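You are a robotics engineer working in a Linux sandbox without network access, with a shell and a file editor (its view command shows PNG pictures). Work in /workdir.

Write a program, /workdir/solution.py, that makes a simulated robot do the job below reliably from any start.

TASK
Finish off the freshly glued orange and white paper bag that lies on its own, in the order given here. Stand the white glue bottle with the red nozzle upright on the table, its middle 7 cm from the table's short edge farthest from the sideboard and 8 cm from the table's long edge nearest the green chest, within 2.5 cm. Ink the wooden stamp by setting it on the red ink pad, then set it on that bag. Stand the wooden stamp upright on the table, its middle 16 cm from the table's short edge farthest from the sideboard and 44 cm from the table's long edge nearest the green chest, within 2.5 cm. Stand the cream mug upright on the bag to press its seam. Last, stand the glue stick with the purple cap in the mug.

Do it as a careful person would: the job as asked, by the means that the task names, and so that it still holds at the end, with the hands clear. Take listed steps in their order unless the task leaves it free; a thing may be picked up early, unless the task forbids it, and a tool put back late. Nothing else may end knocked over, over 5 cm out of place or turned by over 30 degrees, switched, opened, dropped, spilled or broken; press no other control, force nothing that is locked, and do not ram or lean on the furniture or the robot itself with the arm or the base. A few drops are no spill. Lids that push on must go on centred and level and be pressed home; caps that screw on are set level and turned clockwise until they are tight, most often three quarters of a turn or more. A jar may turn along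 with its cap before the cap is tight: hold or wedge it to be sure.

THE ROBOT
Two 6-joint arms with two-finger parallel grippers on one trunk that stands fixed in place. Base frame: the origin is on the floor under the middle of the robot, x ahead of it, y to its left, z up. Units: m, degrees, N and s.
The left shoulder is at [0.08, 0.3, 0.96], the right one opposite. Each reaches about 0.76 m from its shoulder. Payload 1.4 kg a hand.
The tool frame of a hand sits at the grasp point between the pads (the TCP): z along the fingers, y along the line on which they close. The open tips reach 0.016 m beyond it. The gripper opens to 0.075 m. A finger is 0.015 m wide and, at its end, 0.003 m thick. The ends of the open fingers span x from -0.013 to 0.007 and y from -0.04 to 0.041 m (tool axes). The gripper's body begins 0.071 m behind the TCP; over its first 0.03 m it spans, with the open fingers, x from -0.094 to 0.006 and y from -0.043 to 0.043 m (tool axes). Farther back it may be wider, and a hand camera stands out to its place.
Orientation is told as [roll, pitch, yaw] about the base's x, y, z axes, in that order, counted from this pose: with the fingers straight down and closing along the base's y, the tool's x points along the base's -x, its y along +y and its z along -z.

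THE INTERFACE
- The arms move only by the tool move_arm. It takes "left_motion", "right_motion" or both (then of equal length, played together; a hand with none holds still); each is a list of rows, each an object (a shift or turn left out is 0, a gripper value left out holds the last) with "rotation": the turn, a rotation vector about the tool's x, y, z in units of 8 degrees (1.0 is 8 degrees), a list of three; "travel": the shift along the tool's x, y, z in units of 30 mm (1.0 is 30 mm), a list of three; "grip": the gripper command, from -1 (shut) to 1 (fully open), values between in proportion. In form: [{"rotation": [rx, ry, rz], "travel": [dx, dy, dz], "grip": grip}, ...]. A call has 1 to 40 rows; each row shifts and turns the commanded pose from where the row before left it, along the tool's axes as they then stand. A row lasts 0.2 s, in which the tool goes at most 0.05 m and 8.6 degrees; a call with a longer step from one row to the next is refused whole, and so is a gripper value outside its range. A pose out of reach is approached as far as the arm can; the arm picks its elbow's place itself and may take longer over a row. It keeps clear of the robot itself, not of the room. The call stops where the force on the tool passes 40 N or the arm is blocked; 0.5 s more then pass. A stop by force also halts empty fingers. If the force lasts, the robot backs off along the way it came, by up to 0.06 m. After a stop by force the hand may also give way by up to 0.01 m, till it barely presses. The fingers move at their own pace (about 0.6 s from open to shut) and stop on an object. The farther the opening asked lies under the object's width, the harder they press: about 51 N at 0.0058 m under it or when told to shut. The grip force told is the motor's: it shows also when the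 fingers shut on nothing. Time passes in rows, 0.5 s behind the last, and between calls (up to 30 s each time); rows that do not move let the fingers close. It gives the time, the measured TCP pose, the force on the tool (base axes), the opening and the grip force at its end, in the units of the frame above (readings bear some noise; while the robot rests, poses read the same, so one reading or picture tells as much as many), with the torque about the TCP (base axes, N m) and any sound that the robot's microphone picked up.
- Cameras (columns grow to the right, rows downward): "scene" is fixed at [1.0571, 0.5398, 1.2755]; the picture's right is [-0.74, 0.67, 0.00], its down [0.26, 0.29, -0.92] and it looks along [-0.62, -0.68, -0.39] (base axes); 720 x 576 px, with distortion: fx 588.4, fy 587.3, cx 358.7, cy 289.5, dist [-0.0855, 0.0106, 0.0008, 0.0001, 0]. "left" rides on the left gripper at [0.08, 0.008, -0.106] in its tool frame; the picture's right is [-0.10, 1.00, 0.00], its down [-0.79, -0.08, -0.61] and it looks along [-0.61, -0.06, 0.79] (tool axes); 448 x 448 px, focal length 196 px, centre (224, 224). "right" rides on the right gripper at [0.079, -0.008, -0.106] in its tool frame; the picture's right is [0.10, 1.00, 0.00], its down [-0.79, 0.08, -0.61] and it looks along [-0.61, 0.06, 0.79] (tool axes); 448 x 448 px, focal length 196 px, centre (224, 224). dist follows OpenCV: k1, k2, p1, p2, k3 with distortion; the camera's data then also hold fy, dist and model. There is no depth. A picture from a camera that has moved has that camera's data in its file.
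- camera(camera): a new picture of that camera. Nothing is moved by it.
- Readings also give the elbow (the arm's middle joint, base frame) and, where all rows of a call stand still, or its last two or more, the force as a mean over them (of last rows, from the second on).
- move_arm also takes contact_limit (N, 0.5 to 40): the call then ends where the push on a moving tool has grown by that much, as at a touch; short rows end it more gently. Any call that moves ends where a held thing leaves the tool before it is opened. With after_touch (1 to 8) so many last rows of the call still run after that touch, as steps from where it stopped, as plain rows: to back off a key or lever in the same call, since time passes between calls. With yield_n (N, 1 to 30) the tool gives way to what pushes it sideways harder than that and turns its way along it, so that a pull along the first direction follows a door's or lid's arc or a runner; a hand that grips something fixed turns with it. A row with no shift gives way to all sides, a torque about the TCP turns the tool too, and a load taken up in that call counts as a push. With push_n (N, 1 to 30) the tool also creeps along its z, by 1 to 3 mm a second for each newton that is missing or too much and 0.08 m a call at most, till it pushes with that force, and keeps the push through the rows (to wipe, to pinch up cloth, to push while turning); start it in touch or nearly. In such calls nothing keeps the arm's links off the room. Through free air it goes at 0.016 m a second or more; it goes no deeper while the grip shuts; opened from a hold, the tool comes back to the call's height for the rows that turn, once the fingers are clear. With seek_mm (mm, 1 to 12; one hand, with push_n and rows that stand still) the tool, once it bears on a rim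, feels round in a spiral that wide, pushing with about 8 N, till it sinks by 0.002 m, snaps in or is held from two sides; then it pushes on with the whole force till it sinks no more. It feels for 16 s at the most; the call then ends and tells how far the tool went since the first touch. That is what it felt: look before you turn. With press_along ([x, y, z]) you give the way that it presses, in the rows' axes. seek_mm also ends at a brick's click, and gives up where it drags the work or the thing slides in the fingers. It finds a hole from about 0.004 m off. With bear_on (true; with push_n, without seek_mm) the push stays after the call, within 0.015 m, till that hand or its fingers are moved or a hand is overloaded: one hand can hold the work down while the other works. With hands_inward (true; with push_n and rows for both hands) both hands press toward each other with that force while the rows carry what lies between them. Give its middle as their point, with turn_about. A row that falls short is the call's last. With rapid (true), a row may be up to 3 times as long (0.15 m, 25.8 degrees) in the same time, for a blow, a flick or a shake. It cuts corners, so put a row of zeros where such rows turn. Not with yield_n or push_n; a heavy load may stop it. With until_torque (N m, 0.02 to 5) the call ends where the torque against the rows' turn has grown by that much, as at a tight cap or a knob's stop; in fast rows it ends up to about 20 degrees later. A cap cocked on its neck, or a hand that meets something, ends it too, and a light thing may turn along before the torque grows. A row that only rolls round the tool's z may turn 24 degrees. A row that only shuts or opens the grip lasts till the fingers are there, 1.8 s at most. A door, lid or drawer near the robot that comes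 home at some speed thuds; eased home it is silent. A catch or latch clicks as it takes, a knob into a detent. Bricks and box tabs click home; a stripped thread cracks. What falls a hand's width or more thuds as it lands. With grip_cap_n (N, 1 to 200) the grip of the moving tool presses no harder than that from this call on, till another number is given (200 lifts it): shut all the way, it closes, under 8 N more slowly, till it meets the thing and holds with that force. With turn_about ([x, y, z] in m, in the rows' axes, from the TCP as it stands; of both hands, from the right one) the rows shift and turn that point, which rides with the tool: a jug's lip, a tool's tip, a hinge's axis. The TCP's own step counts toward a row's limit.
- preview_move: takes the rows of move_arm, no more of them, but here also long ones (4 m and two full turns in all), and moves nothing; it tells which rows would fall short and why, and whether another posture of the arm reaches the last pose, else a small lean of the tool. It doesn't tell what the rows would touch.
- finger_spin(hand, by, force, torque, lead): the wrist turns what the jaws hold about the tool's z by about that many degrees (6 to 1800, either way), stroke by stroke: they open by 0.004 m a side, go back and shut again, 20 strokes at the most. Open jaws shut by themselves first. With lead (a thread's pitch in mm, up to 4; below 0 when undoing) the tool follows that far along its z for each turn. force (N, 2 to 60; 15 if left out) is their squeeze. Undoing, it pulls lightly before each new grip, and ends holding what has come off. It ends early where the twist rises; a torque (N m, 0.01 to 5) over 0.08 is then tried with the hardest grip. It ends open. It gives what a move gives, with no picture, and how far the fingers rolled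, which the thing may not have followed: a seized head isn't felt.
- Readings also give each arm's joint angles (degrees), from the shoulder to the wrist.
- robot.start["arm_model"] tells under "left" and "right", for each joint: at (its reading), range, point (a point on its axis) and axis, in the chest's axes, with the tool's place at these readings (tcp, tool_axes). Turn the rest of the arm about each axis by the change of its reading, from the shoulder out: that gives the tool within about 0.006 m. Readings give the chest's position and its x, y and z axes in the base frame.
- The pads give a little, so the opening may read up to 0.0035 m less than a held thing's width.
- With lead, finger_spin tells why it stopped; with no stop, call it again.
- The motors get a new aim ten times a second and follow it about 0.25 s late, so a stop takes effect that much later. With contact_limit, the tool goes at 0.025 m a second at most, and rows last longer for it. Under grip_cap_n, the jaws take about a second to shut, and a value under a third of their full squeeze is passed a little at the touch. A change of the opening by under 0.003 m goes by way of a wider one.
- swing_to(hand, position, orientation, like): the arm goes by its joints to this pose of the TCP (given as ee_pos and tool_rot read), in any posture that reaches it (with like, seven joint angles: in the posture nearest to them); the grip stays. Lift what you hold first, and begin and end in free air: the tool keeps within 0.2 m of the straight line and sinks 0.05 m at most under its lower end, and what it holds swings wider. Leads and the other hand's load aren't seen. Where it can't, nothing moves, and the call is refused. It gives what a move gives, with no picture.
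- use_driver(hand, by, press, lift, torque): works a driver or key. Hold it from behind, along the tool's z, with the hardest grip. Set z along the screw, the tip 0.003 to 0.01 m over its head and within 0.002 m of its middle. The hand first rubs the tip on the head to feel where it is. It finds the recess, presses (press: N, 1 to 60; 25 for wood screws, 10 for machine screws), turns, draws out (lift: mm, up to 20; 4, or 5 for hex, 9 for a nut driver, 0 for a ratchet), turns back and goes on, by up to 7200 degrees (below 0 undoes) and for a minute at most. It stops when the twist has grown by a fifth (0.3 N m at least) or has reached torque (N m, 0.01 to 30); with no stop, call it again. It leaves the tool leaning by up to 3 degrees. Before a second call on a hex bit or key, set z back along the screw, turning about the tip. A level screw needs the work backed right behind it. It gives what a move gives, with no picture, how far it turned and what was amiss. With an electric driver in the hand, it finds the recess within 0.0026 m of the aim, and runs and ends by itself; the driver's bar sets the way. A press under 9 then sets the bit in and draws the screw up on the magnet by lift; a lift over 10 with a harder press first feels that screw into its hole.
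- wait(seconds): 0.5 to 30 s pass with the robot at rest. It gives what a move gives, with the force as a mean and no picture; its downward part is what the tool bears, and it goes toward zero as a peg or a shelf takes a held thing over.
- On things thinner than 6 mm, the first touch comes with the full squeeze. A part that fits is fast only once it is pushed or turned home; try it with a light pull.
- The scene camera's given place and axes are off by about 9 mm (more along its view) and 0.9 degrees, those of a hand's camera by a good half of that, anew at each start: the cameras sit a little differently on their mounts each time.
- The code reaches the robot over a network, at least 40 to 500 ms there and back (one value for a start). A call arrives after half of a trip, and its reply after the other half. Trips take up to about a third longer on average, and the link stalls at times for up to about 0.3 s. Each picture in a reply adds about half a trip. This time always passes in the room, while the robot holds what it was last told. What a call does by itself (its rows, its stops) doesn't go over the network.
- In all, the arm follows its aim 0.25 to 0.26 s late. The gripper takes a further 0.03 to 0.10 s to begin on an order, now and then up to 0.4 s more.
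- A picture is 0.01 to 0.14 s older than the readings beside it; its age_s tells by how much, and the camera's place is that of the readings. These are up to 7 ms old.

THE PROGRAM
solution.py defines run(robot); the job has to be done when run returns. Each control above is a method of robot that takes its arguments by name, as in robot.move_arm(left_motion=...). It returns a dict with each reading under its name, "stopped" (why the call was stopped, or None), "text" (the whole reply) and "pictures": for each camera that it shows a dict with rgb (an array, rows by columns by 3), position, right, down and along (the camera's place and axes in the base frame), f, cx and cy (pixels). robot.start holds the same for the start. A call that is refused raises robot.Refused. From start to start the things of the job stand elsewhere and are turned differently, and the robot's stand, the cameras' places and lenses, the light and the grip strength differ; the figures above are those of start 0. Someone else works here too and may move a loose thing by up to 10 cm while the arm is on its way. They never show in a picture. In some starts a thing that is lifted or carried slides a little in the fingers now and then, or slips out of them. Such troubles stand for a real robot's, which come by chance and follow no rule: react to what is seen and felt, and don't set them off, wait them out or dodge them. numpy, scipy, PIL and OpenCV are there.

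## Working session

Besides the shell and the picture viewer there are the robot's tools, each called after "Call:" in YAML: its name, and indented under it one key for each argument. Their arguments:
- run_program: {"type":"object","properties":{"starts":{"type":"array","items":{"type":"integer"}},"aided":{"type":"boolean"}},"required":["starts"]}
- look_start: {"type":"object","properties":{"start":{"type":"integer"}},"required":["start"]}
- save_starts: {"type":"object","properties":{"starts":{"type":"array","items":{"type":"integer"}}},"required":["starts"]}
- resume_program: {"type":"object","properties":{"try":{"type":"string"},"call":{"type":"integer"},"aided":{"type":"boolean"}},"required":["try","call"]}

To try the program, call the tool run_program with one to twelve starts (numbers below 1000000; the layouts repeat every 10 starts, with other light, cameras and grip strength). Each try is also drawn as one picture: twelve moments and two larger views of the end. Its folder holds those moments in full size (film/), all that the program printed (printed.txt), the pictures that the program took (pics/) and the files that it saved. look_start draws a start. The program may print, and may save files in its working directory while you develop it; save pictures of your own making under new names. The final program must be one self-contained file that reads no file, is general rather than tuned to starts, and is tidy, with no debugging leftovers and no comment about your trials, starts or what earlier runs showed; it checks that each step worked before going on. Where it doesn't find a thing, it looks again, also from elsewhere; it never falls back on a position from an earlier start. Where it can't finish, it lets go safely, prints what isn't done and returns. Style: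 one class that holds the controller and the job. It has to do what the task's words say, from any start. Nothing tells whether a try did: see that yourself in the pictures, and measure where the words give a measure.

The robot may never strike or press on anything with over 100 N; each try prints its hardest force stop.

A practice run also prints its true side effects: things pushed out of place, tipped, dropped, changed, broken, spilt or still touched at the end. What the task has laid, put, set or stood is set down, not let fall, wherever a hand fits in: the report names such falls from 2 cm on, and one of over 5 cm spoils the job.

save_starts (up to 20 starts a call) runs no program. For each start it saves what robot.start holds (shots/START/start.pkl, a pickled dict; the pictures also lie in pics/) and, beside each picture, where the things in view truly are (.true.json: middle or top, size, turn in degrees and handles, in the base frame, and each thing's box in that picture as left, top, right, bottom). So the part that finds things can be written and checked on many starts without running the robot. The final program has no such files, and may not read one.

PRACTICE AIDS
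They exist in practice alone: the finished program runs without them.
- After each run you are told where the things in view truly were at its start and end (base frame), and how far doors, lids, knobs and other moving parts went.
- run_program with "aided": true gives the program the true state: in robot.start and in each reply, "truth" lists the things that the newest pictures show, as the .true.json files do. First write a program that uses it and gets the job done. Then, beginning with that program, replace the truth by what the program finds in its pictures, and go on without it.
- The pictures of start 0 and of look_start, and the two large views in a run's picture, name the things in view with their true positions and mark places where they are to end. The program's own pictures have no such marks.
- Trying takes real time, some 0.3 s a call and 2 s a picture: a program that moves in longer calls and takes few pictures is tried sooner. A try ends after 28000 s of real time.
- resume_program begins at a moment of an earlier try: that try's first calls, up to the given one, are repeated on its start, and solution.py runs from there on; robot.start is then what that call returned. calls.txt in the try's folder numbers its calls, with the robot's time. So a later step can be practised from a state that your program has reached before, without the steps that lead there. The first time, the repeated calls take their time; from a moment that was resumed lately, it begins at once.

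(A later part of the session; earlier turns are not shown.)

Call:
run_program:
  starts: [2203,2215,2601,2017,2404,2316,1045,1052]
  aided: true

```text
start 2203: the program ran to its end; ended at 520 s after 304 calls; force stops 0; side effects: glue stick on the floor; picture: runs/014_start2203/film.png
truly, at the start (base frame, m): glue bottle middle [0.353, -0.288, 0.765], turned -87.0 degrees; rubber stamp middle [0.6, 0.02, 0.789], turned 0.0 degrees; ink pad top [0.603, -0.073, 0.764], turned -90.0 degrees; folded bag blank middle [0.329, -0.097, 0.751], its own corners [[0.298, -0.013, 0.751], [0.295, -0.162, 0.751], [0.28, -0.175, 0.751], [0.284, -0.012, 0.751]], 49% lying open; mug middle [0.594, -0.314, 0.797], turned 85.0 degrees; glue stick middle [0.451, -0.341, 0.798], turned -92.0 degrees; plain sheet middle [0.363, 0.383, 0.808], its own corners [[0.238, 0.361, 0.797], [0.427, 0.272, 0.811], [0.489, 0.405, 0.799], [0.299, 0.494, 0.812]], 100% lying open; glue nozzle middle [0.285, -0.292, 0.765], turned to -0.0 degrees (shut 0.0, open 180.0); glue cap middle [0.304, -0.29, 0.765], turned -87.0 degrees; drink sachet middle [0.441, 0.364, 0.798], turned -91.0 degrees; drink sachet middle [0.44, 0.362, 0.789], turned -94.0 degrees; pressed-flat bag blank middle [0.372, 0.249, 0.754], its own corners [[0.467, 0.231, 0.754], [0.348, 0.342, 0.754], [0.278, 0.267, 0.754], [0.397, 0.156, 0.754]], 100% lying open; drink sachet middle [0.439, 0.364, 0.781], turned -88.0 degrees; drink sachet middle [0.438, 0.362, 0.773], turned -91.0 degrees; printed sheet middle [0.375, 0.203, 0.753], its own corners [[0.276, 0.322, 0.753], [0.248, 0.114, 0.753], [0.474, 0.084, 0.752], [0.502, 0.293, 0.752]], 100% lying open; printed sheet middle [0.376, 0.202,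 0.753], its own corners [[0.276, 0.321, 0.753], [0.25, 0.112, 0.753], [0.476, 0.084, 0.753], [0.502, 0.293, 0.753]], 100% lying open
truly, at the end (base frame, m): glue bottle middle [0.318, -0.292, 0.799], turned -179.0 degrees; rubber stamp middle [0.679, -0.199, 0.789], turned -87.0 degrees; ink pad top [0.603, -0.073, 0.764], turned -90.0 degrees; folded bag blank middle [0.332, -0.099, 0.75], its own corners [[0.3, -0.015, 0.751], [0.299, -0.164, 0.751], [0.283, -0.178, 0.751], [0.286, -0.015, 0.751]], 51% lying open; mug middle [0.335, -0.119, 0.798], turned -93.0 degrees; glue stick middle [0.443, -0.866, 0.013], turned -1.0 degrees; glue nozzle middle [0.318, -0.292, 0.868], turned to 0.0 degrees (shut 0.0, open 180.0); plain sheet middle [0.363, 0.383, 0.808], its own corners [[0.238, 0.361, 0.797], [0.427, 0.272, 0.811], [0.489, 0.405, 0.799], [0.299, 0.494, 0.812]], 100% lying open; glue cap middle [0.318, -0.292, 0.849], turned -179.0 degrees; cracker pack middle [0.378, 0.455, 0.777], turned -15.0 degrees; wafer pack middle [0.452, 0.47, 0.77], turned -25.0 degrees; drink sachet middle [0.441, 0.364, 0.798], turned -91.0 degrees; drink sachet middle [0.44, 0.362, 0.789], turned -94.0 degrees; wooden bowl middle [0.46, 0.452, 0.781], turned -90.0 degrees; drink sachet middle [0.439, 0.364, 0.781], turned -88.0 degrees; drink sachet middle [0.438, 0.362, 0.773], turned -91.0 degrees
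truly, parts that move: glue nozzle turns from 0 (shut) to 180 (open) degrees: -0 at the start, -0 to -0 on the way, 0 at the end
Giving up: I cannot find the glue stick.
Not done: stand the glue stick in the mug.
calls 305 real 1063

start 2215: the program ran to its end; ended at 458 s after 247 calls; force stops 0; side effects: mug tipped; mug was dropped, not set down; mug was let fall 6 cm into its place; picture: runs/014_start2215/film.png
truly, at the start (base frame, m): glue bottle middle [0.353, -0.188, 0.765], turned -87.0 degrees; rubber stamp middle [0.629, 0.111, 0.789], turned 0.0 degrees; ink pad top [0.603, 0.027, 0.764], turned -90.0 degrees; folded bag blank middle [0.329, 0.003, 0.751], its own corners [[0.298, 0.087, 0.751], [0.295, -0.062, 0.751], [0.28, -0.075, 0.751], [0.284, 0.088, 0.751]], 49% lying open; mug middle [0.639, -0.21, 0.797], turned -78.0 degrees; glue stick middle [0.503, -0.225, 0.798], turned -139.0 degrees; printed sheet middle [0.376, 0.302, 0.753], its own corners [[0.276, 0.421, 0.753], [0.25, 0.212, 0.753], [0.476, 0.184, 0.753], [0.502, 0.393, 0.753]], 100% lying open; pressed-flat bag blank middle [0.42, 0.256, 0.761], its own corners [[0.324, 0.263, 0.763], [0.455, 0.167, 0.762], [0.516, 0.25, 0.757], [0.385, 0.346, 0.758]], 100% lying open; printed sheet middle [0.375, 0.304, 0.753], its own corners [[0.276, 0.422, 0.753], [0.248, 0.214, 0.753], [0.474, 0.185, 0.752], [0.502, 0.393, 0.752]], 100% lying open; printed sheet middle [0.378, 0.301, 0.752], its own corners [[0.277, 0.419, 0.752], [0.253, 0.21, 0.752], [0.479, 0.184, 0.752], [0.503, 0.393, 0.752]], 100% lying open; printed sheet middle [0.38, 0.306, 0.752], its own corners [[0.283, 0.427, 0.752], [0.252, 0.22, 0.752], [0.477, 0.186, 0.752], [0.508, 0.393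, 0.751]], 100% lying open; printed sheet middle [0.38, 0.298, 0.751], its own corners [[0.282, 0.418, 0.751], [0.252, 0.21, 0.751], [0.478, 0.179, 0.751], [0.508, 0.387, 0.751]], 100% lying open; printed sheet middle [0.369, 0.294, 0.75], its own corners [[0.264, 0.408, 0.75], [0.247, 0.199, 0.75], [0.474, 0.181, 0.75], [0.491, 0.39, 0.75]], 100% lying open; pressed-flat bag blank middle [0.412, 0.243, 0.761], its own corners [[0.317, 0.257, 0.762], [0.44, 0.15, 0.762], [0.507, 0.228, 0.757], [0.384, 0.335, 0.757]], 100% lying open; pressed-flat bag blank middle [0.428, 0.242, 0.763], its own corners [[0.333, 0.259, 0.764], [0.452, 0.149, 0.764], [0.522, 0.224, 0.758], [0.403, 0.335, 0.76]], 100% lying open; pressed-flat bag blank middle [0.409, 0.239, 0.76], its own corners [[0.313, 0.243, 0.761], [0.447, 0.151, 0.761], [0.505, 0.235, 0.756], [0.371, 0.328, 0.757]], 100% lying open
truly, at the end (base frame, m): glue bottle middle [0.319, -0.191, 0.799], turned -179.0 degrees; rubber stamp middle [0.681, -0.094, 0.789], turned -164.0 degrees; ink pad top [0.603, 0.027, 0.764], turned -90.0 degrees; folded bag blank middle [0.328, 0.002, 0.751], its own corners [[0.298, 0.087, 0.751], [0.294, -0.062, 0.751], [0.279, -0.075, 0.751], [0.284, 0.088, 0.751]], 49% lying open; mug middle [0.402, -0.148, 0.781], turned -58.0 degrees; glue stick middle [0.503, -0.225, 0.798], turned -139.0 degrees; plain sheet middle [0.363, 0.483, 0.808], its own corners [[0.238, 0.461, 0.797], [0.427, 0.372, 0.811], [0.489, 0.505, 0.799], [0.299, 0.594, 0.812]], 100% lying open; drink sachet middle [0.441, 0.464, 0.798], turned -91.0 degrees; drink sachet middle [0.44, 0.462, 0.789], turned -94.0 degrees; drink sachet middle [0.439, 0.464, 0.781], turned -88.0 degrees; drink sachet middle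 [0.438, 0.462, 0.773], turned -91.0 degrees; drink sachet middle [0.437, 0.464, 0.764], turned -94.0 degrees; pressed-flat bag blank middle [0.372, 0.349, 0.754], its own corners [[0.467, 0.331, 0.754], [0.348, 0.443, 0.754], [0.277, 0.367, 0.754], [0.397, 0.256, 0.754]], 100% lying open; wooden bowl middle [0.46, 0.552, 0.781], turned -90.0 degrees; glue nozzle middle [0.319, -0.191, 0.868], turned to 0.0 degrees (shut 0.0, open 180.0); glue cap middle [0.319, -0.191, 0.849], turned -179.0 degrees
truly, parts that move: glue nozzle turns from 0 (shut) to 180 (open) degrees: -0 at the start, -0 to -0 on the way, 0 at the end
Giving up: I cannot get the mug to its place.
Not done: stand the mug on the bag; stand the glue stick in the mug.
calls 248 real 872

start 2601: the program ran to its end; ended at 376 s after 228 calls; force stops 0; side effects: none; picture: runs/014_start2601/film.png
truly, at the start (base frame, m): glue bottle middle [0.488, 0.082, 0.765], turned -42.0 degrees; rubber stamp middle [0.513, 0.534, 0.789], turned 45.0 degrees; ink pad top [0.513, 0.411, 0.764], turned -45.0 degrees; folded bag blank middle [0.337, 0.199, 0.751], its own corners [[0.255, 0.237, 0.751], [0.358, 0.13, 0.751], [0.357, 0.109, 0.751], [0.245, 0.228, 0.751]], 49% lying open; mug middle [0.691, 0.244, 0.797], turned -50.0 degrees; glue stick middle [0.568, 0.128, 0.798], turned -155.0 degrees; top bag of the finished pile middle [0.455, 0.325, 0.771], its own corners [[0.361, 0.326, 0.768], [0.497, 0.236, 0.772], [0.554, 0.321, 0.772], [0.418, 0.411, 0.767]], 100% lying open; second bag of the finished pile middle [0.458, 0.32, 0.77], its own corners [[0.365, 0.32, 0.767], [0.501, 0.231, 0.771], [0.557, 0.317, 0.771], [0.421, 0.406, 0.766]], 100% lying open; pressed-flat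 waffle bag middle [0.454, 0.293, 0.752], its own corners [[0.357, 0.29, 0.752], [0.498, 0.208, 0.752], [0.55, 0.296, 0.752], [0.409, 0.379, 0.752]], 100% lying open; pressed-flat waffle bag middle [0.452, 0.29, 0.751], its own corners [[0.355, 0.285, 0.751], [0.498, 0.206, 0.751], [0.548, 0.296, 0.751], [0.406, 0.375, 0.751]], 100% lying open; pressed-flat waffle bag middle [0.482, 0.288, 0.767], its own corners [[0.386, 0.284, 0.767], [0.527, 0.203, 0.767], [0.578, 0.292, 0.766], [0.437, 0.373, 0.766]], 100% lying open; pressed-flat waffle bag middle [0.48, 0.288, 0.764], its own corners [[0.383, 0.287, 0.764], [0.522, 0.201, 0.764], [0.576, 0.289, 0.764], [0.437, 0.374, 0.764]], 100% lying open; pressed-flat waffle bag middle [0.487, 0.293, 0.769], its own corners [[0.391, 0.286, 0.769], [0.534, 0.209, 0.769], [0.583, 0.299, 0.768], [0.439, 0.377, 0.768]], 100% lying open; pressed-flat waffle bag middle [0.473, 0.282, 0.761], its own corners [[0.377, 0.288, 0.761], [0.509, 0.192, 0.761], [0.57, 0.275, 0.76], [0.438, 0.371, 0.761]], 100% lying open; pressed-flat waffle bag middle [0.486, 0.29, 0.768], its own corners [[0.39, 0.284, 0.768], [0.533, 0.206, 0.768], [0.582, 0.296, 0.767], [0.439, 0.374, 0.767]], 100% lying open; pressed-flat waffle bag middle [0.47, 0.28, 0.759], its own corners [[0.374, 0.291, 0.759], [0.502, 0.189, 0.759], [0.566, 0.27, 0.758], [0.439, 0.371, 0.759]], 100% lying open
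truly, at the end (base frame, m): glue bottle middle [0.463, 0.058, 0.799], turned 12.0 degrees; rubber stamp middle [0.652, 0.375, 0.789], turned -29.0 degrees; ink pad top [0.513, 0.411, 0.764], turned -45.0 degrees; folded bag blank middle [0.338, 0.2, 0.75], its own corners [[0.256, 0.237, 0.751], [0.36, 0.131, 0.751], [0.359, 0.11, 0.751], [0.246, 0.228, 0.751]], 49% lying open; mug middle [0.354, 0.191, 0.798], turned -44.0 degrees; glue stick middle [0.341, 0.206, 0.806], turned -147.0 degrees; pressed-flat bag blank middle [0.27, 0.471, 0.765], its own corners [[0.184, 0.426, 0.769], [0.347, 0.412, 0.765], [0.356, 0.515, 0.759], [0.193, 0.529, 0.764]], 100% lying open; top blank of the fanned pile middle [0.267, 0.443, 0.769], its own corners [[0.179, 0.426, 0.771], [0.325, 0.399, 0.769], [0.336, 0.382, 0.77], [0.176, 0.412, 0.772]], 52% lying open; pressed-flat bag blank middle [0.262, 0.442, 0.768], its own corners [[0.174, 0.402, 0.77], [0.335, 0.38, 0.768], [0.349, 0.481, 0.763], [0.188, 0.504, 0.766]], 100% lying open; pressed-flat bag blank middle [0.251, 0.451, 0.766], its own corners [[0.166, 0.405, 0.768], [0.328, 0.393, 0.766], [0.336, 0.496, 0.76], [0.173, 0.508, 0.763]], 100% lying open; pressed-flat bag blank middle [0.287, 0.484, 0.762], its own corners [[0.21, 0.426, 0.767], [0.373, 0.439, 0.76], [0.364, 0.542, 0.755], [0.202, 0.529, 0.761]], 100% lying open; pressed-flat bag blank middle [0.251, 0.442, 0.764], its own corners [[0.171, 0.388, 0.766], [0.334, 0.393, 0.764], [0.331, 0.496, 0.758], [0.168, 0.491, 0.762]], 100% lying open; pressed-flat bag blank middle [0.237, 0.438, 0.763], its own corners [[0.158, 0.383, 0.764], [0.321, 0.39, 0.764], [0.317, 0.492, 0.758], [0.154, 0.486, 0.76]], 100% lying open; pressed-flat bag blank middle [0.222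, 0.443, 0.761], its own corners [[0.149, 0.38, 0.763], [0.31, 0.404, 0.762], [0.294, 0.506, 0.757], [0.133, 0.481, 0.758]], 100% lying open; pressed-flat bag blank middle [0.226, 0.428, 0.761], its own corners [[0.148, 0.37, 0.762], [0.311, 0.382, 0.762], [0.303, 0.485, 0.757], [0.141, 0.473, 0.757]], 100% lying open; pressed-flat bag blank middle [0.226, 0.423, 0.76], its own corners [[0.155, 0.358, 0.761], [0.315, 0.387, 0.761], [0.297, 0.488, 0.756], [0.137, 0.459, 0.757]], 100% lying open
truly, parts that move: glue nozzle turns from 0 (shut) to 180 (open) degrees: -0 at the start, -0 to -0 on the way, 0 at the end
calls 229 real 760

start 2017: the program ran to its end; ended at 374 s after 227 calls; force stops 0; side effects: none; picture: runs/014_start2017/film.png
truly, at the start (base frame, m): glue bottle middle [0.353, -0.238, 0.765], turned -87.0 degrees; rubber stamp middle [0.704, 0.064, 0.789], turned 0.0 degrees; ink pad top [0.603, -0.023, 0.764], turned -90.0 degrees; folded bag blank middle [0.329, -0.047, 0.751], its own corners [[0.298, 0.037, 0.751], [0.295, -0.112, 0.751], [0.28, -0.125, 0.751], [0.284, 0.038, 0.751]], 49% lying open; mug middle [0.689, -0.252, 0.797], turned 162.0 degrees; glue stick middle [0.49, -0.283, 0.798], turned -23.0 degrees; plain sheet middle [0.363, 0.433, 0.808], its own corners [[0.238, 0.411, 0.797], [0.427, 0.322, 0.811], [0.489, 0.455, 0.799], [0.299, 0.544, 0.812]], 100% lying open; pressed-flat bag blank middle [0.372, 0.299, 0.754], its own corners [[0.467, 0.281, 0.754], [0.348, 0.392, 0.754], [0.278, 0.317, 0.754], [0.397, 0.206, 0.754]], 100% lying open; glue nozzle middle [0.285, -0.242, 0.765], turned to -0.0 degrees (shut 0.0, open 180.0); glue cap middle [0.304, -0.24, 0.765], turned -87.0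 degrees; printed sheet middle [0.376, 0.252, 0.753], its own corners [[0.276, 0.371, 0.753], [0.25, 0.162, 0.753], [0.476, 0.134, 0.753], [0.502, 0.343, 0.753]], 100% lying open; printed sheet middle [0.375, 0.253, 0.753], its own corners [[0.276, 0.372, 0.753], [0.248, 0.164, 0.753], [0.474, 0.134, 0.752], [0.502, 0.343, 0.752]], 100% lying open; drink sachet middle [0.441, 0.414, 0.798], turned -91.0 degrees; printed sheet middle [0.378, 0.251, 0.752], its own corners [[0.277, 0.369, 0.752], [0.253, 0.16, 0.752], [0.479, 0.134, 0.752], [0.503, 0.343, 0.752]], 100% lying open; printed sheet middle [0.38, 0.256, 0.752], its own corners [[0.283, 0.377, 0.752], [0.252, 0.169, 0.752], [0.477, 0.136, 0.752], [0.508, 0.343, 0.751]], 100% lying open; printed sheet middle [0.369, 0.244, 0.75], its own corners [[0.264, 0.358, 0.75], [0.247, 0.149, 0.75], [0.474, 0.131, 0.75], [0.491, 0.34, 0.75]], 100% lying open
truly, at the end (base frame, m): glue bottle middle [0.314, -0.238, 0.799], turned 44.0 degrees; rubber stamp middle [0.677, -0.151, 0.789], turned -154.0 degrees; ink pad top [0.603, -0.023, 0.764], turned -90.0 degrees; folded bag blank middle [0.334, -0.058, 0.75], its own corners [[0.306, 0.027, 0.751], [0.299, -0.122, 0.751], [0.283, -0.135, 0.751], [0.292, 0.028, 0.751]], 50% lying open; mug middle [0.327, -0.058, 0.798], turned -163.0 degrees; glue stick middle [0.343, -0.049, 0.806], turned 7.0 degrees; plain sheet middle [0.363, 0.433, 0.808], its own corners [[0.238, 0.411, 0.797], [0.427, 0.322, 0.811], [0.489, 0.455, 0.799], [0.299, 0.544, 0.812]], 100% lying open; cracker pack middle [0.378, 0.505, 0.777], turned -15.0 degrees; drink sachet middle [0.441, 0.414, 0.798], turned -91.0 degrees; drink sachet middle [0.44, 0.412, 0.789], turned -94.0 degrees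; drink sachet middle [0.439, 0.414, 0.781], turned -88.0 degrees; wafer pack middle [0.452, 0.52, 0.77], turned -25.0 degrees; drink sachet middle [0.438, 0.412, 0.773], turned -91.0 degrees; wooden bowl middle [0.46, 0.502, 0.781], turned -90.0 degrees; glue nozzle middle [0.314, -0.238, 0.868], turned to 0.0 degrees (shut 0.0, open 180.0); drink sachet middle [0.437, 0.414, 0.764], turned -94.0 degrees
truly, parts that move: glue nozzle turns from 0 (shut) to 180 (open) degrees: -0 at the start, -0 to -0 on the way, 0 at the end
calls 228 real 802

start 2404: the program ran to its end; ended at 431 s after 218 calls; force stops 0; side effects: none; picture: runs/014_start2404/film.png
truly, at the start (base frame, m): glue bottle middle [0.403, -0.288, 0.765], turned -87.0 degrees; rubber stamp middle [0.675, 0.018, 0.789], turned 0.0 degrees; ink pad top [0.653, -0.073, 0.764], turned -90.0 degrees; folded bag blank middle [0.379, -0.097, 0.751], its own corners [[0.348, -0.013, 0.751], [0.345, -0.162, 0.751], [0.33, -0.175, 0.751], [0.334, -0.012, 0.751]], 49% lying open; mug middle [0.753, -0.319, 0.797], turned 19.0 degrees; glue stick middle [0.488, -0.274, 0.798], turned 10.0 degrees; plain sheet middle [0.413, 0.383, 0.808], its own corners [[0.288, 0.361, 0.797], [0.477, 0.272, 0.811], [0.539, 0.405, 0.799], [0.349, 0.494, 0.812]], 100% lying open; glue nozzle middle [0.335, -0.292, 0.765], turned to -0.0 degrees (shut 0.0, open 180.0); glue cap middle [0.354, -0.29, 0.765], turned -87.0 degrees; drink sachet middle [0.491, 0.364, 0.798], turned -91.0 degrees; pressed-flat bag blank middle [0.422, 0.249, 0.754], its own corners [[0.517, 0.231, 0.754], [0.398, 0.342, 0.754], [0.328, 0.267, 0.754], [0.447, 0.156, 0.754]], 100% lying open; drink sachet middle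 [0.49, 0.362, 0.789], turned -94.0 degrees; drink sachet middle [0.489, 0.364, 0.781], turned -88.0 degrees; printed sheet middle [0.425, 0.203, 0.753], its own corners [[0.326, 0.322, 0.753], [0.298, 0.114, 0.753], [0.524, 0.084, 0.752], [0.552, 0.293, 0.752]], 100% lying open; printed sheet middle [0.426, 0.202, 0.753], its own corners [[0.326, 0.321, 0.753], [0.3, 0.112, 0.753], [0.526, 0.084, 0.753], [0.552, 0.293, 0.753]], 100% lying open; printed sheet middle [0.43, 0.206, 0.752], its own corners [[0.333, 0.327, 0.752], [0.302, 0.119, 0.752], [0.527, 0.086, 0.752], [0.558, 0.293, 0.751]], 100% lying open
truly, at the end (base frame, m): glue bottle middle [0.369, -0.288, 0.799], turned 18.0 degrees; rubber stamp middle [0.729, -0.196, 0.789], turned -43.0 degrees; ink pad top [0.653, -0.073, 0.764], turned -90.0 degrees; folded bag blank middle [0.378, -0.097, 0.75], its own corners [[0.347, -0.013, 0.751], [0.345, -0.162, 0.751], [0.33, -0.175, 0.751], [0.333, -0.012, 0.751]], 49% lying open; mug middle [0.372, -0.074, 0.798], turned 128.0 degrees; glue stick middle [0.38, -0.092, 0.806], turned 45.0 degrees; glue nozzle middle [0.37, -0.288, 0.868], turned to 0.0 degrees (shut 0.0, open 180.0); glue cap middle [0.369, -0.288, 0.849], turned 18.0 degrees; plain sheet middle [0.413, 0.383, 0.808], its own corners [[0.288, 0.361, 0.797], [0.477, 0.272, 0.811], [0.539, 0.405, 0.799], [0.349, 0.494, 0.812]], 100% lying open; cracker pack middle [0.428, 0.455, 0.777], turned -15.0 degrees; drink sachet middle [0.491, 0.364, 0.798], turned -91.0 degrees; wafer pack middle [0.502, 0.47, 0.77], turned -25.0 degrees; drink sachet middle [0.49, 0.362, 0.789], turned -94.0 degrees; wooden bowl middle [0.51, 0.452, 0.781], turned -90.0 degrees; drink sachet middle [0.489,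 0.364, 0.781], turned -88.0 degrees; drink sachet middle [0.488, 0.362, 0.773], turned -91.0 degrees
truly, parts that move: glue nozzle turns from 0 (shut) to 180 (open) degrees: -0 at the start, -0 to -0 on the way, 0 at the end
calls 219 real 863

start 2316: the program ran to its end; ended at 457 s after 233 calls; force stops 0; side effects: none; picture: runs/014_start2316/film.png
truly, at the start (base frame, m): glue bottle middle [0.353, -0.238, 0.765], turned -87.0 degrees; rubber stamp middle [0.66, 0.063, 0.789], turned 0.0 degrees; ink pad top [0.603, -0.023, 0.764], turned -90.0 degrees; folded bag blank middle [0.329, -0.047, 0.751], its own corners [[0.298, 0.037, 0.751], [0.295, -0.112, 0.751], [0.28, -0.125, 0.751], [0.284, 0.038, 0.751]], 49% lying open; mug middle [0.726, -0.254, 0.797], turned -40.0 degrees; glue stick middle [0.496, -0.281, 0.798], turned -143.0 degrees; plain sheet middle [0.363, 0.433, 0.808], its own corners [[0.238, 0.411, 0.797], [0.427, 0.322, 0.811], [0.489, 0.455, 0.799], [0.299, 0.544, 0.812]], 100% lying open; pressed-flat bag blank middle [0.372, 0.299, 0.754], its own corners [[0.467, 0.281, 0.754], [0.348, 0.392, 0.754], [0.278, 0.317, 0.754], [0.397, 0.206, 0.754]], 100% lying open; glue nozzle middle [0.285, -0.242, 0.765], turned to -0.0 degrees (shut 0.0, open 180.0); printed sheet middle [0.376, 0.252, 0.753], its own corners [[0.276, 0.371, 0.753], [0.25, 0.162, 0.753], [0.476, 0.134, 0.753], [0.502, 0.343, 0.753]], 100% lying open; printed sheet middle [0.375, 0.253, 0.753], its own corners [[0.276, 0.372, 0.753], [0.248, 0.164, 0.753], [0.474, 0.134, 0.752], [0.502, 0.343, 0.752]], 100% lying open; glue cap middle [0.304, -0.24, 0.765], turned -87.0 degrees; printed sheet middle [0.378, 0.251, 0.752], its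 own corners [[0.277, 0.369, 0.752], [0.253, 0.16, 0.752], [0.479, 0.134, 0.752], [0.503, 0.343, 0.752]], 100% lying open; drink sachet middle [0.441, 0.414, 0.798], turned -91.0 degrees; printed sheet middle [0.38, 0.256, 0.752], its own corners [[0.283, 0.377, 0.752], [0.252, 0.169, 0.752], [0.477, 0.136, 0.752], [0.508, 0.343, 0.751]], 100% lying open; printed sheet middle [0.369, 0.244, 0.75], its own corners [[0.264, 0.358, 0.75], [0.247, 0.149, 0.75], [0.474, 0.131, 0.75], [0.491, 0.34, 0.75]], 100% lying open
truly, at the end (base frame, m): glue bottle middle [0.322, -0.242, 0.799], turned 180.0 degrees; rubber stamp middle [0.674, -0.153, 0.789], turned -134.0 degrees; ink pad top [0.603, -0.023, 0.764], turned -90.0 degrees; folded bag blank middle [0.33, -0.047, 0.75], its own corners [[0.299, 0.037, 0.751], [0.296, -0.112, 0.751], [0.281, -0.126, 0.751], [0.285, 0.037, 0.751]], 49% lying open; mug middle [0.34, -0.028, 0.798], turned 72.0 degrees; glue stick middle [0.333, -0.046, 0.806], turned -90.0 degrees; plain sheet middle [0.363, 0.433, 0.808], its own corners [[0.238, 0.411, 0.797], [0.427, 0.322, 0.811], [0.489, 0.455, 0.799], [0.299, 0.544, 0.812]], 100% lying open; cracker pack middle [0.378, 0.505, 0.777], turned -15.0 degrees; drink sachet middle [0.441, 0.414, 0.798], turned -91.0 degrees; drink sachet middle [0.44, 0.412, 0.789], turned -94.0 degrees; glue nozzle middle [0.321, -0.242, 0.868], turned to 0.0 degrees (shut 0.0, open 180.0); drink sachet middle [0.439, 0.414, 0.781], turned -88.0 degrees; drink sachet middle [0.438, 0.412, 0.773], turned -91.0 degrees; wafer pack middle [0.452, 0.52, 0.77], turned -25.0 degrees; glue cap middle [0.322, -0.242, 0.849], turned 180.0 degrees; wooden bowl middle [0.46, 0.502, 0.781], turned -90.0 degrees
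truly, parts that move: glue nozzle turns from 0 (shut) to 180 (open) degrees: -0 at the start, -0 to -0 on the way, 0 at the end
calls 234 real 893

start 1045: the program ran to its end; ended at 421 s after 250 calls; force stops 0; side effects: none; picture: runs/014_start1045/film.png
truly, at the start (base frame, m): glue bottle middle [0.353, -0.188, 0.765], turned -87.0 degrees; rubber stamp middle [0.629, 0.111, 0.789], turned 0.0 degrees; ink pad top [0.603, 0.027, 0.764], turned -90.0 degrees; folded bag blank middle [0.329, 0.003, 0.751], its own corners [[0.298, 0.087, 0.751], [0.295, -0.062, 0.751], [0.28, -0.075, 0.751], [0.284, 0.088, 0.751]], 49% lying open; mug middle [0.639, -0.21, 0.797], turned -78.0 degrees; glue stick middle [0.503, -0.225, 0.798], turned -139.0 degrees; printed sheet middle [0.376, 0.302, 0.753], its own corners [[0.276, 0.421, 0.753], [0.25, 0.212, 0.753], [0.476, 0.184, 0.753], [0.502, 0.393, 0.753]], 100% lying open; printed sheet middle [0.375, 0.304, 0.753], its own corners [[0.276, 0.422, 0.753], [0.248, 0.214, 0.753], [0.474, 0.185, 0.752], [0.502, 0.393, 0.752]], 100% lying open; printed sheet middle [0.369, 0.294, 0.75], its own corners [[0.264, 0.408, 0.75], [0.247, 0.199, 0.75], [0.474, 0.181, 0.75], [0.491, 0.39, 0.75]], 100% lying open; printed sheet middle [0.38, 0.306, 0.752], its own corners [[0.283, 0.427, 0.752], [0.252, 0.22, 0.752], [0.477, 0.186, 0.752], [0.508, 0.393, 0.751]], 100% lying open; pressed-flat bag blank middle [0.372, 0.349, 0.754], its own corners [[0.467, 0.331, 0.754], [0.348, 0.443, 0.754], [0.277, 0.367, 0.754], [0.397, 0.256, 0.754]], 100% lying open; plain sheet middle [0.363, 0.483, 0.808], its own corners [[0.238, 0.461, 0.797], [0.427, 0.372, 0.811], [0.489, 0.505, 0.799], [0.299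, 0.594, 0.812]], 100% lying open; pressed-flat bag blank middle [0.412, 0.243, 0.761], its own corners [[0.317, 0.257, 0.762], [0.44, 0.15, 0.762], [0.507, 0.228, 0.757], [0.384, 0.335, 0.757]], 100% lying open; pressed-flat bag blank middle [0.42, 0.256, 0.761], its own corners [[0.324, 0.263, 0.763], [0.455, 0.167, 0.762], [0.516, 0.25, 0.757], [0.385, 0.346, 0.758]], 100% lying open; pressed-flat bag blank middle [0.409, 0.239, 0.76], its own corners [[0.313, 0.243, 0.761], [0.447, 0.151, 0.761], [0.505, 0.235, 0.756], [0.371, 0.328, 0.757]], 100% lying open; pressed-flat bag blank middle [0.41, 0.236, 0.759], its own corners [[0.313, 0.237, 0.76], [0.45, 0.148, 0.759], [0.506, 0.234, 0.755], [0.369, 0.323, 0.756]], 100% lying open
truly, at the end (base frame, m): glue bottle middle [0.32, -0.192, 0.799], turned -179.0 degrees; rubber stamp middle [0.683, -0.094, 0.789], turned -61.0 degrees; ink pad top [0.603, 0.027, 0.764], turned -90.0 degrees; folded bag blank middle [0.329, 0.003, 0.75], its own corners [[0.298, 0.088, 0.751], [0.296, -0.061, 0.751], [0.28, -0.075, 0.751], [0.284, 0.088, 0.751]], 49% lying open; mug middle [0.351, -0.003, 0.798], turned -44.0 degrees; glue stick middle [0.338, 0.006, 0.806], turned -129.0 degrees; glue nozzle middle [0.319, -0.192, 0.868], turned to 0.0 degrees (shut 0.0, open 180.0); glue cap middle [0.32, -0.192, 0.849], turned -179.0 degrees; printed sheet middle [0.375, 0.304, 0.753], its own corners [[0.276, 0.422, 0.753], [0.248, 0.214, 0.753], [0.474, 0.185, 0.752], [0.502, 0.393, 0.752]], 100% lying open; printed sheet middle [0.376, 0.302, 0.753], its own corners [[0.276, 0.421, 0.753], [0.25, 0.212, 0.753], [0.476, 0.184, 0.753], [0.502, 0.393, 0.753]], 100% lying open; printed sheet middle [0.369, 0.294, 0.75], its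 own corners [[0.264, 0.408, 0.75], [0.247, 0.199, 0.75], [0.474, 0.181, 0.75], [0.491, 0.39, 0.75]], 100% lying open; pressed-flat bag blank middle [0.42, 0.256, 0.761], its own corners [[0.324, 0.263, 0.763], [0.455, 0.167, 0.762], [0.516, 0.25, 0.757], [0.385, 0.346, 0.758]], 100% lying open; pressed-flat bag blank middle [0.412, 0.243, 0.761], its own corners [[0.317, 0.257, 0.762], [0.44, 0.15, 0.762], [0.507, 0.228, 0.757], [0.384, 0.335, 0.757]], 100% lying open; pressed-flat bag blank middle [0.409, 0.239, 0.76], its own corners [[0.313, 0.243, 0.761], [0.447, 0.151, 0.761], [0.505, 0.235, 0.756], [0.371, 0.328, 0.757]], 100% lying open; pressed-flat bag blank middle [0.41, 0.236, 0.759], its own corners [[0.313, 0.237, 0.76], [0.45, 0.148, 0.759], [0.506, 0.234, 0.755], [0.369, 0.323, 0.756]], 100% lying open; pressed-flat bag blank middle [0.428, 0.242, 0.763], its own corners [[0.333, 0.259, 0.764], [0.452, 0.149, 0.764], [0.522, 0.224, 0.758], [0.403, 0.335, 0.76]], 100% lying open
truly, parts that move: glue nozzle turns from 0 (shut) to 180 (open) degrees: -0 at the start, -0 to -0 on the way, 0 at the end
calls 251 real 888

start 1052: the program ran to its end; ended at 465 s after 237 calls; force stops 0; side effects: none; picture: runs/014_start1052/film.png
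truly, at the start (base frame, m): glue bottle middle [0.353, -0.188, 0.765], turned -87.0 degrees; rubber stamp middle [0.642, 0.116, 0.789], turned 0.0 degrees; ink pad top [0.603, 0.027, 0.764], turned -90.0 degrees; folded bag blank middle [0.329, 0.003, 0.751], its own corners [[0.298, 0.087, 0.751], [0.295, -0.062, 0.751], [0.28, -0.075, 0.751], [0.284, 0.088, 0.751]], 49% lying open; mug middle [0.674, -0.219, 0.797], turned -1.0 degrees; glue stick middle [0.374, -0.124, 0.798], turned -112.0 degrees; glue nozzle middle [0.285, -0.192, 0.765], turned to -0.0 degrees (shut 0.0, open 180.0); glue cap middle [0.304, -0.19, 0.765], turned -87.0 degrees; printed sheet middle [0.376, 0.302, 0.753], its own corners [[0.276, 0.421, 0.753], [0.25, 0.212, 0.753], [0.476, 0.184, 0.753], [0.502, 0.393, 0.753]], 100% lying open; printed sheet middle [0.375, 0.303, 0.753], its own corners [[0.276, 0.422, 0.753], [0.248, 0.214, 0.753], [0.474, 0.184, 0.752], [0.502, 0.393, 0.752]], 100% lying open; printed sheet middle [0.369, 0.294, 0.75], its own corners [[0.264, 0.408, 0.75], [0.247, 0.199, 0.75], [0.474, 0.181, 0.75], [0.491, 0.39, 0.75]], 100% lying open; printed sheet middle [0.378, 0.301, 0.752], its own corners [[0.277, 0.419, 0.752], [0.253, 0.21, 0.752], [0.479, 0.184, 0.752], [0.503, 0.393, 0.752]], 100% lying open; pressed-flat bag blank middle [0.372, 0.349, 0.754], its own corners [[0.467, 0.331, 0.754], [0.348, 0.442, 0.754], [0.278, 0.367, 0.754], [0.397, 0.256, 0.754]], 100% lying open; printed sheet middle [0.38, 0.306, 0.752], its own corners [[0.283, 0.427, 0.752], [0.252, 0.219, 0.752], [0.477, 0.186, 0.752], [0.508, 0.393, 0.751]], 100% lying open; printed sheet middle [0.38, 0.298, 0.751], its own corners [[0.282, 0.418, 0.751], [0.253, 0.21, 0.751], [0.478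, 0.179, 0.751], [0.508, 0.387, 0.751]], 100% lying open; plain sheet middle [0.363, 0.483, 0.808], its own corners [[0.238, 0.461, 0.797], [0.427, 0.372, 0.811], [0.489, 0.505, 0.799], [0.299, 0.594, 0.812]], 100% lying open
truly, at the end (base frame, m): glue bottle middle [0.321, -0.191, 0.799], turned 45.0 degrees; rubber stamp middle [0.68, -0.097, 0.789], turned -180.0 degrees; ink pad top [0.603, 0.027, 0.764], turned -90.0 degrees; folded bag blank middle [0.329, 0.003, 0.75], its own corners [[0.298, 0.088, 0.751], [0.296, -0.061, 0.751], [0.281, -0.075, 0.751], [0.284, 0.088, 0.751]], 49% lying open; mug middle [0.347, 0.024, 0.798], turned 58.0 degrees; glue stick middle [0.347, 0.01, 0.806], turned 120.0 degrees; plain sheet middle [0.363, 0.483, 0.808], its own corners [[0.238, 0.461, 0.797], [0.427, 0.372, 0.811], [0.489, 0.505, 0.799], [0.299, 0.594, 0.812]], 100% lying open; drink sachet middle [0.441, 0.464, 0.798], turned -91.0 degrees; drink sachet middle [0.44, 0.462, 0.789], turned -94.0 degrees; drink sachet middle [0.439, 0.464, 0.781], turned -88.0 degrees; drink sachet middle [0.438, 0.462, 0.773], turned -91.0 degrees; drink sachet middle [0.437, 0.464, 0.764], turned -94.0 degrees; wooden bowl middle [0.46, 0.552, 0.781], turned -90.0 degrees; pressed-flat bag blank middle [0.372, 0.349, 0.754], its own corners [[0.467, 0.331, 0.754], [0.348, 0.442, 0.754], [0.278, 0.367, 0.754], [0.397, 0.256, 0.754]], 100% lying open; glue nozzle middle [0.321, -0.19, 0.868], turned to 0.0 degrees (shut 0.0, open 180.0); printed sheet middle [0.376, 0.302, 0.753], its own corners [[0.276, 0.421, 0.753], [0.25, 0.212, 0.753], [0.476, 0.184, 0.753], [0.502, 0.393, 0.753]], 100% lying open
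truly, parts that move: glue nozzle turns from 0 (shut) to 180 (open) degrees: -0 at the start, -0 to -0 on the way, 0 at the end
calls 238 real 936
```

```bash
cd /workdir; ls dev; wc -l solution.py dev/p?.py
```

```text
a.png
a1.png
a2.png
b.png
b1.png
b2.png
build.sh
bundle.py
c.png
ds.py
e1.py
e2.py
e3.py
e4.py
e5.py
e6.py
ed.py
elev.py
explore_tail.py
fake.py
faults.py
gold
kin.py
lag.py
lib.py
logtail.py
mont.py
off.py
old1
old2
old3
old4
old5
old6
p0.py
p1.py
p2.py
p3.py
p4.py
p5.py
reg.py
rep.py
sol.py
t1.py
t10.py
t11.py
t12.py
t13.py
t14.py
t15.py
t15r.py
t16.py
t17.py
t18.py
t19.py
t2.py
t20.py
t21.py
t22.py
t23.py
t24.py
t24r.py
t25.py
t26.py
t27.py
t28.py
t29.py
t3.py
t30.py
t4.py
t5.py
t6.py
t7.py
t8.py
u1.py
u10.py
u11.py
u12.py
u2.py
u3.py
u4.py
u5.py
u6.py
u7.py
u8.py
u9.py
v1.py
v2.py
v3.py
v4.py
v5.py
v6.py
w1.py
w10.py
w11.py
w12.py
w13.py
w14.py
w2.py
w3.py
w4.py
w5.py
w6.py
w7.py
w8.py
w9.py
x1.py
x2.py
x3.py
x4.py
x5.py
x6.py
x7.py
x8.py
  1924 solution.py
   139 dev/p0.py
   236 dev/p1.py
   330 dev/p2.py
   368 dev/p3.py
   249 dev/p4.py
   507 dev/p5.py
  3753 total
```

```bash
cd /workdir; export OMP_NUM_THREADS=1 OPENBLAS_NUM_THREADS=1; timeout 100 python dev/rep.py 014_start2203 1 140 305 | cut -c1-220 | head -220
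```

```text
146 load q0.86 G[-31 20 75] lean24 roll-1 w6.6 | err[ 8 -3 1] tilt 0/2 foot0.787
147 FAULT drop mug at 15/33 z0.819
148 TEXT heard: thud, thud
150 carry NONE
153 TRUE MOVE glue bottle [-15  2  0] tilt 0
153 TRUE MOVE glue stick [ -8 -525 -785] tilt 90
153 TRUE MOVE jar lid [ 15 -11  0] tilt 0
153 TRUE MOVE balm jar [ 15 -11  0] tilt 0
154 MISSING glue stick [.04]
154 MISSING glue bottle [.67]
182 find glue stick looks28 | err[ 16 522 788] tilt 0/90 foot-0.005
186   search glue bottle 0.70 was [.51] d[-17  2  0]
186 find glue bottle looks4 | err[ 6 -2 1] tilt 0/0 foot0.75
192   search mug 0.74 was [.36] d[-72  3 -39]
192 find mug looks6 | err[ 6 -3 3] tilt 89/89 foot0.719
192 == stand the mug on the bag False off[ 62 -163]t89 | err[ 6 -3 3] tilt 89/89 foot0.719
195 find glue bottle looks3 | err[ 7 -2 1] tilt 0/0 foot0.75
195 PLAN mug right c2.0 lean49>40 t2
208 load q0.86 G[-33 13 77] lean37 roll-1 w6.9 | err[ 7 -3 -1] tilt 84/85 foot0.753
214 load q0.88 G[-33 12 77] lean37 roll-1 w6.9 | err[ 9 -3 2] tilt 1/1 foot0.765
248 find glue stick looks27 | err[ 16 522 788] tilt 0/90 foot-0.005
248 == stand the mug on the bag True off[ 4 -1]t0 | err[ 8 -2 2] tilt 0/0 foot0.75
251 find glue bottle looks3 | err[ 6 -2 1] tilt 0/0 foot0.75
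251 REVISED [np.False_, np.True_, np.True_, np.True_, np.True_, False]
251 PLAN glue bottle right c1.0 lean30>30 t1
264 load q0.78 G[ 1 -5 67] lean29 roll-0 w52.5 | err[ 8 -2 -2] tilt 1/0 foot0.784
268 load q0.74 G[ 1 -5 70] lean29 roll0 w52.5 | err[ 8 -3 -6] tilt 0/1 foot0.771
303 find glue stick looks27 | err[ 16 522 788] tilt 0/90 foot-0.005
303 == glue bottle at its place True off[-2 -2]t0 | err[ 8 -2 1] tilt 0/0 foot0.75
   Giving up: I cannot find the glue stick.
Not done: stand the glue stick in the mug.
calls 305 real 1063
```

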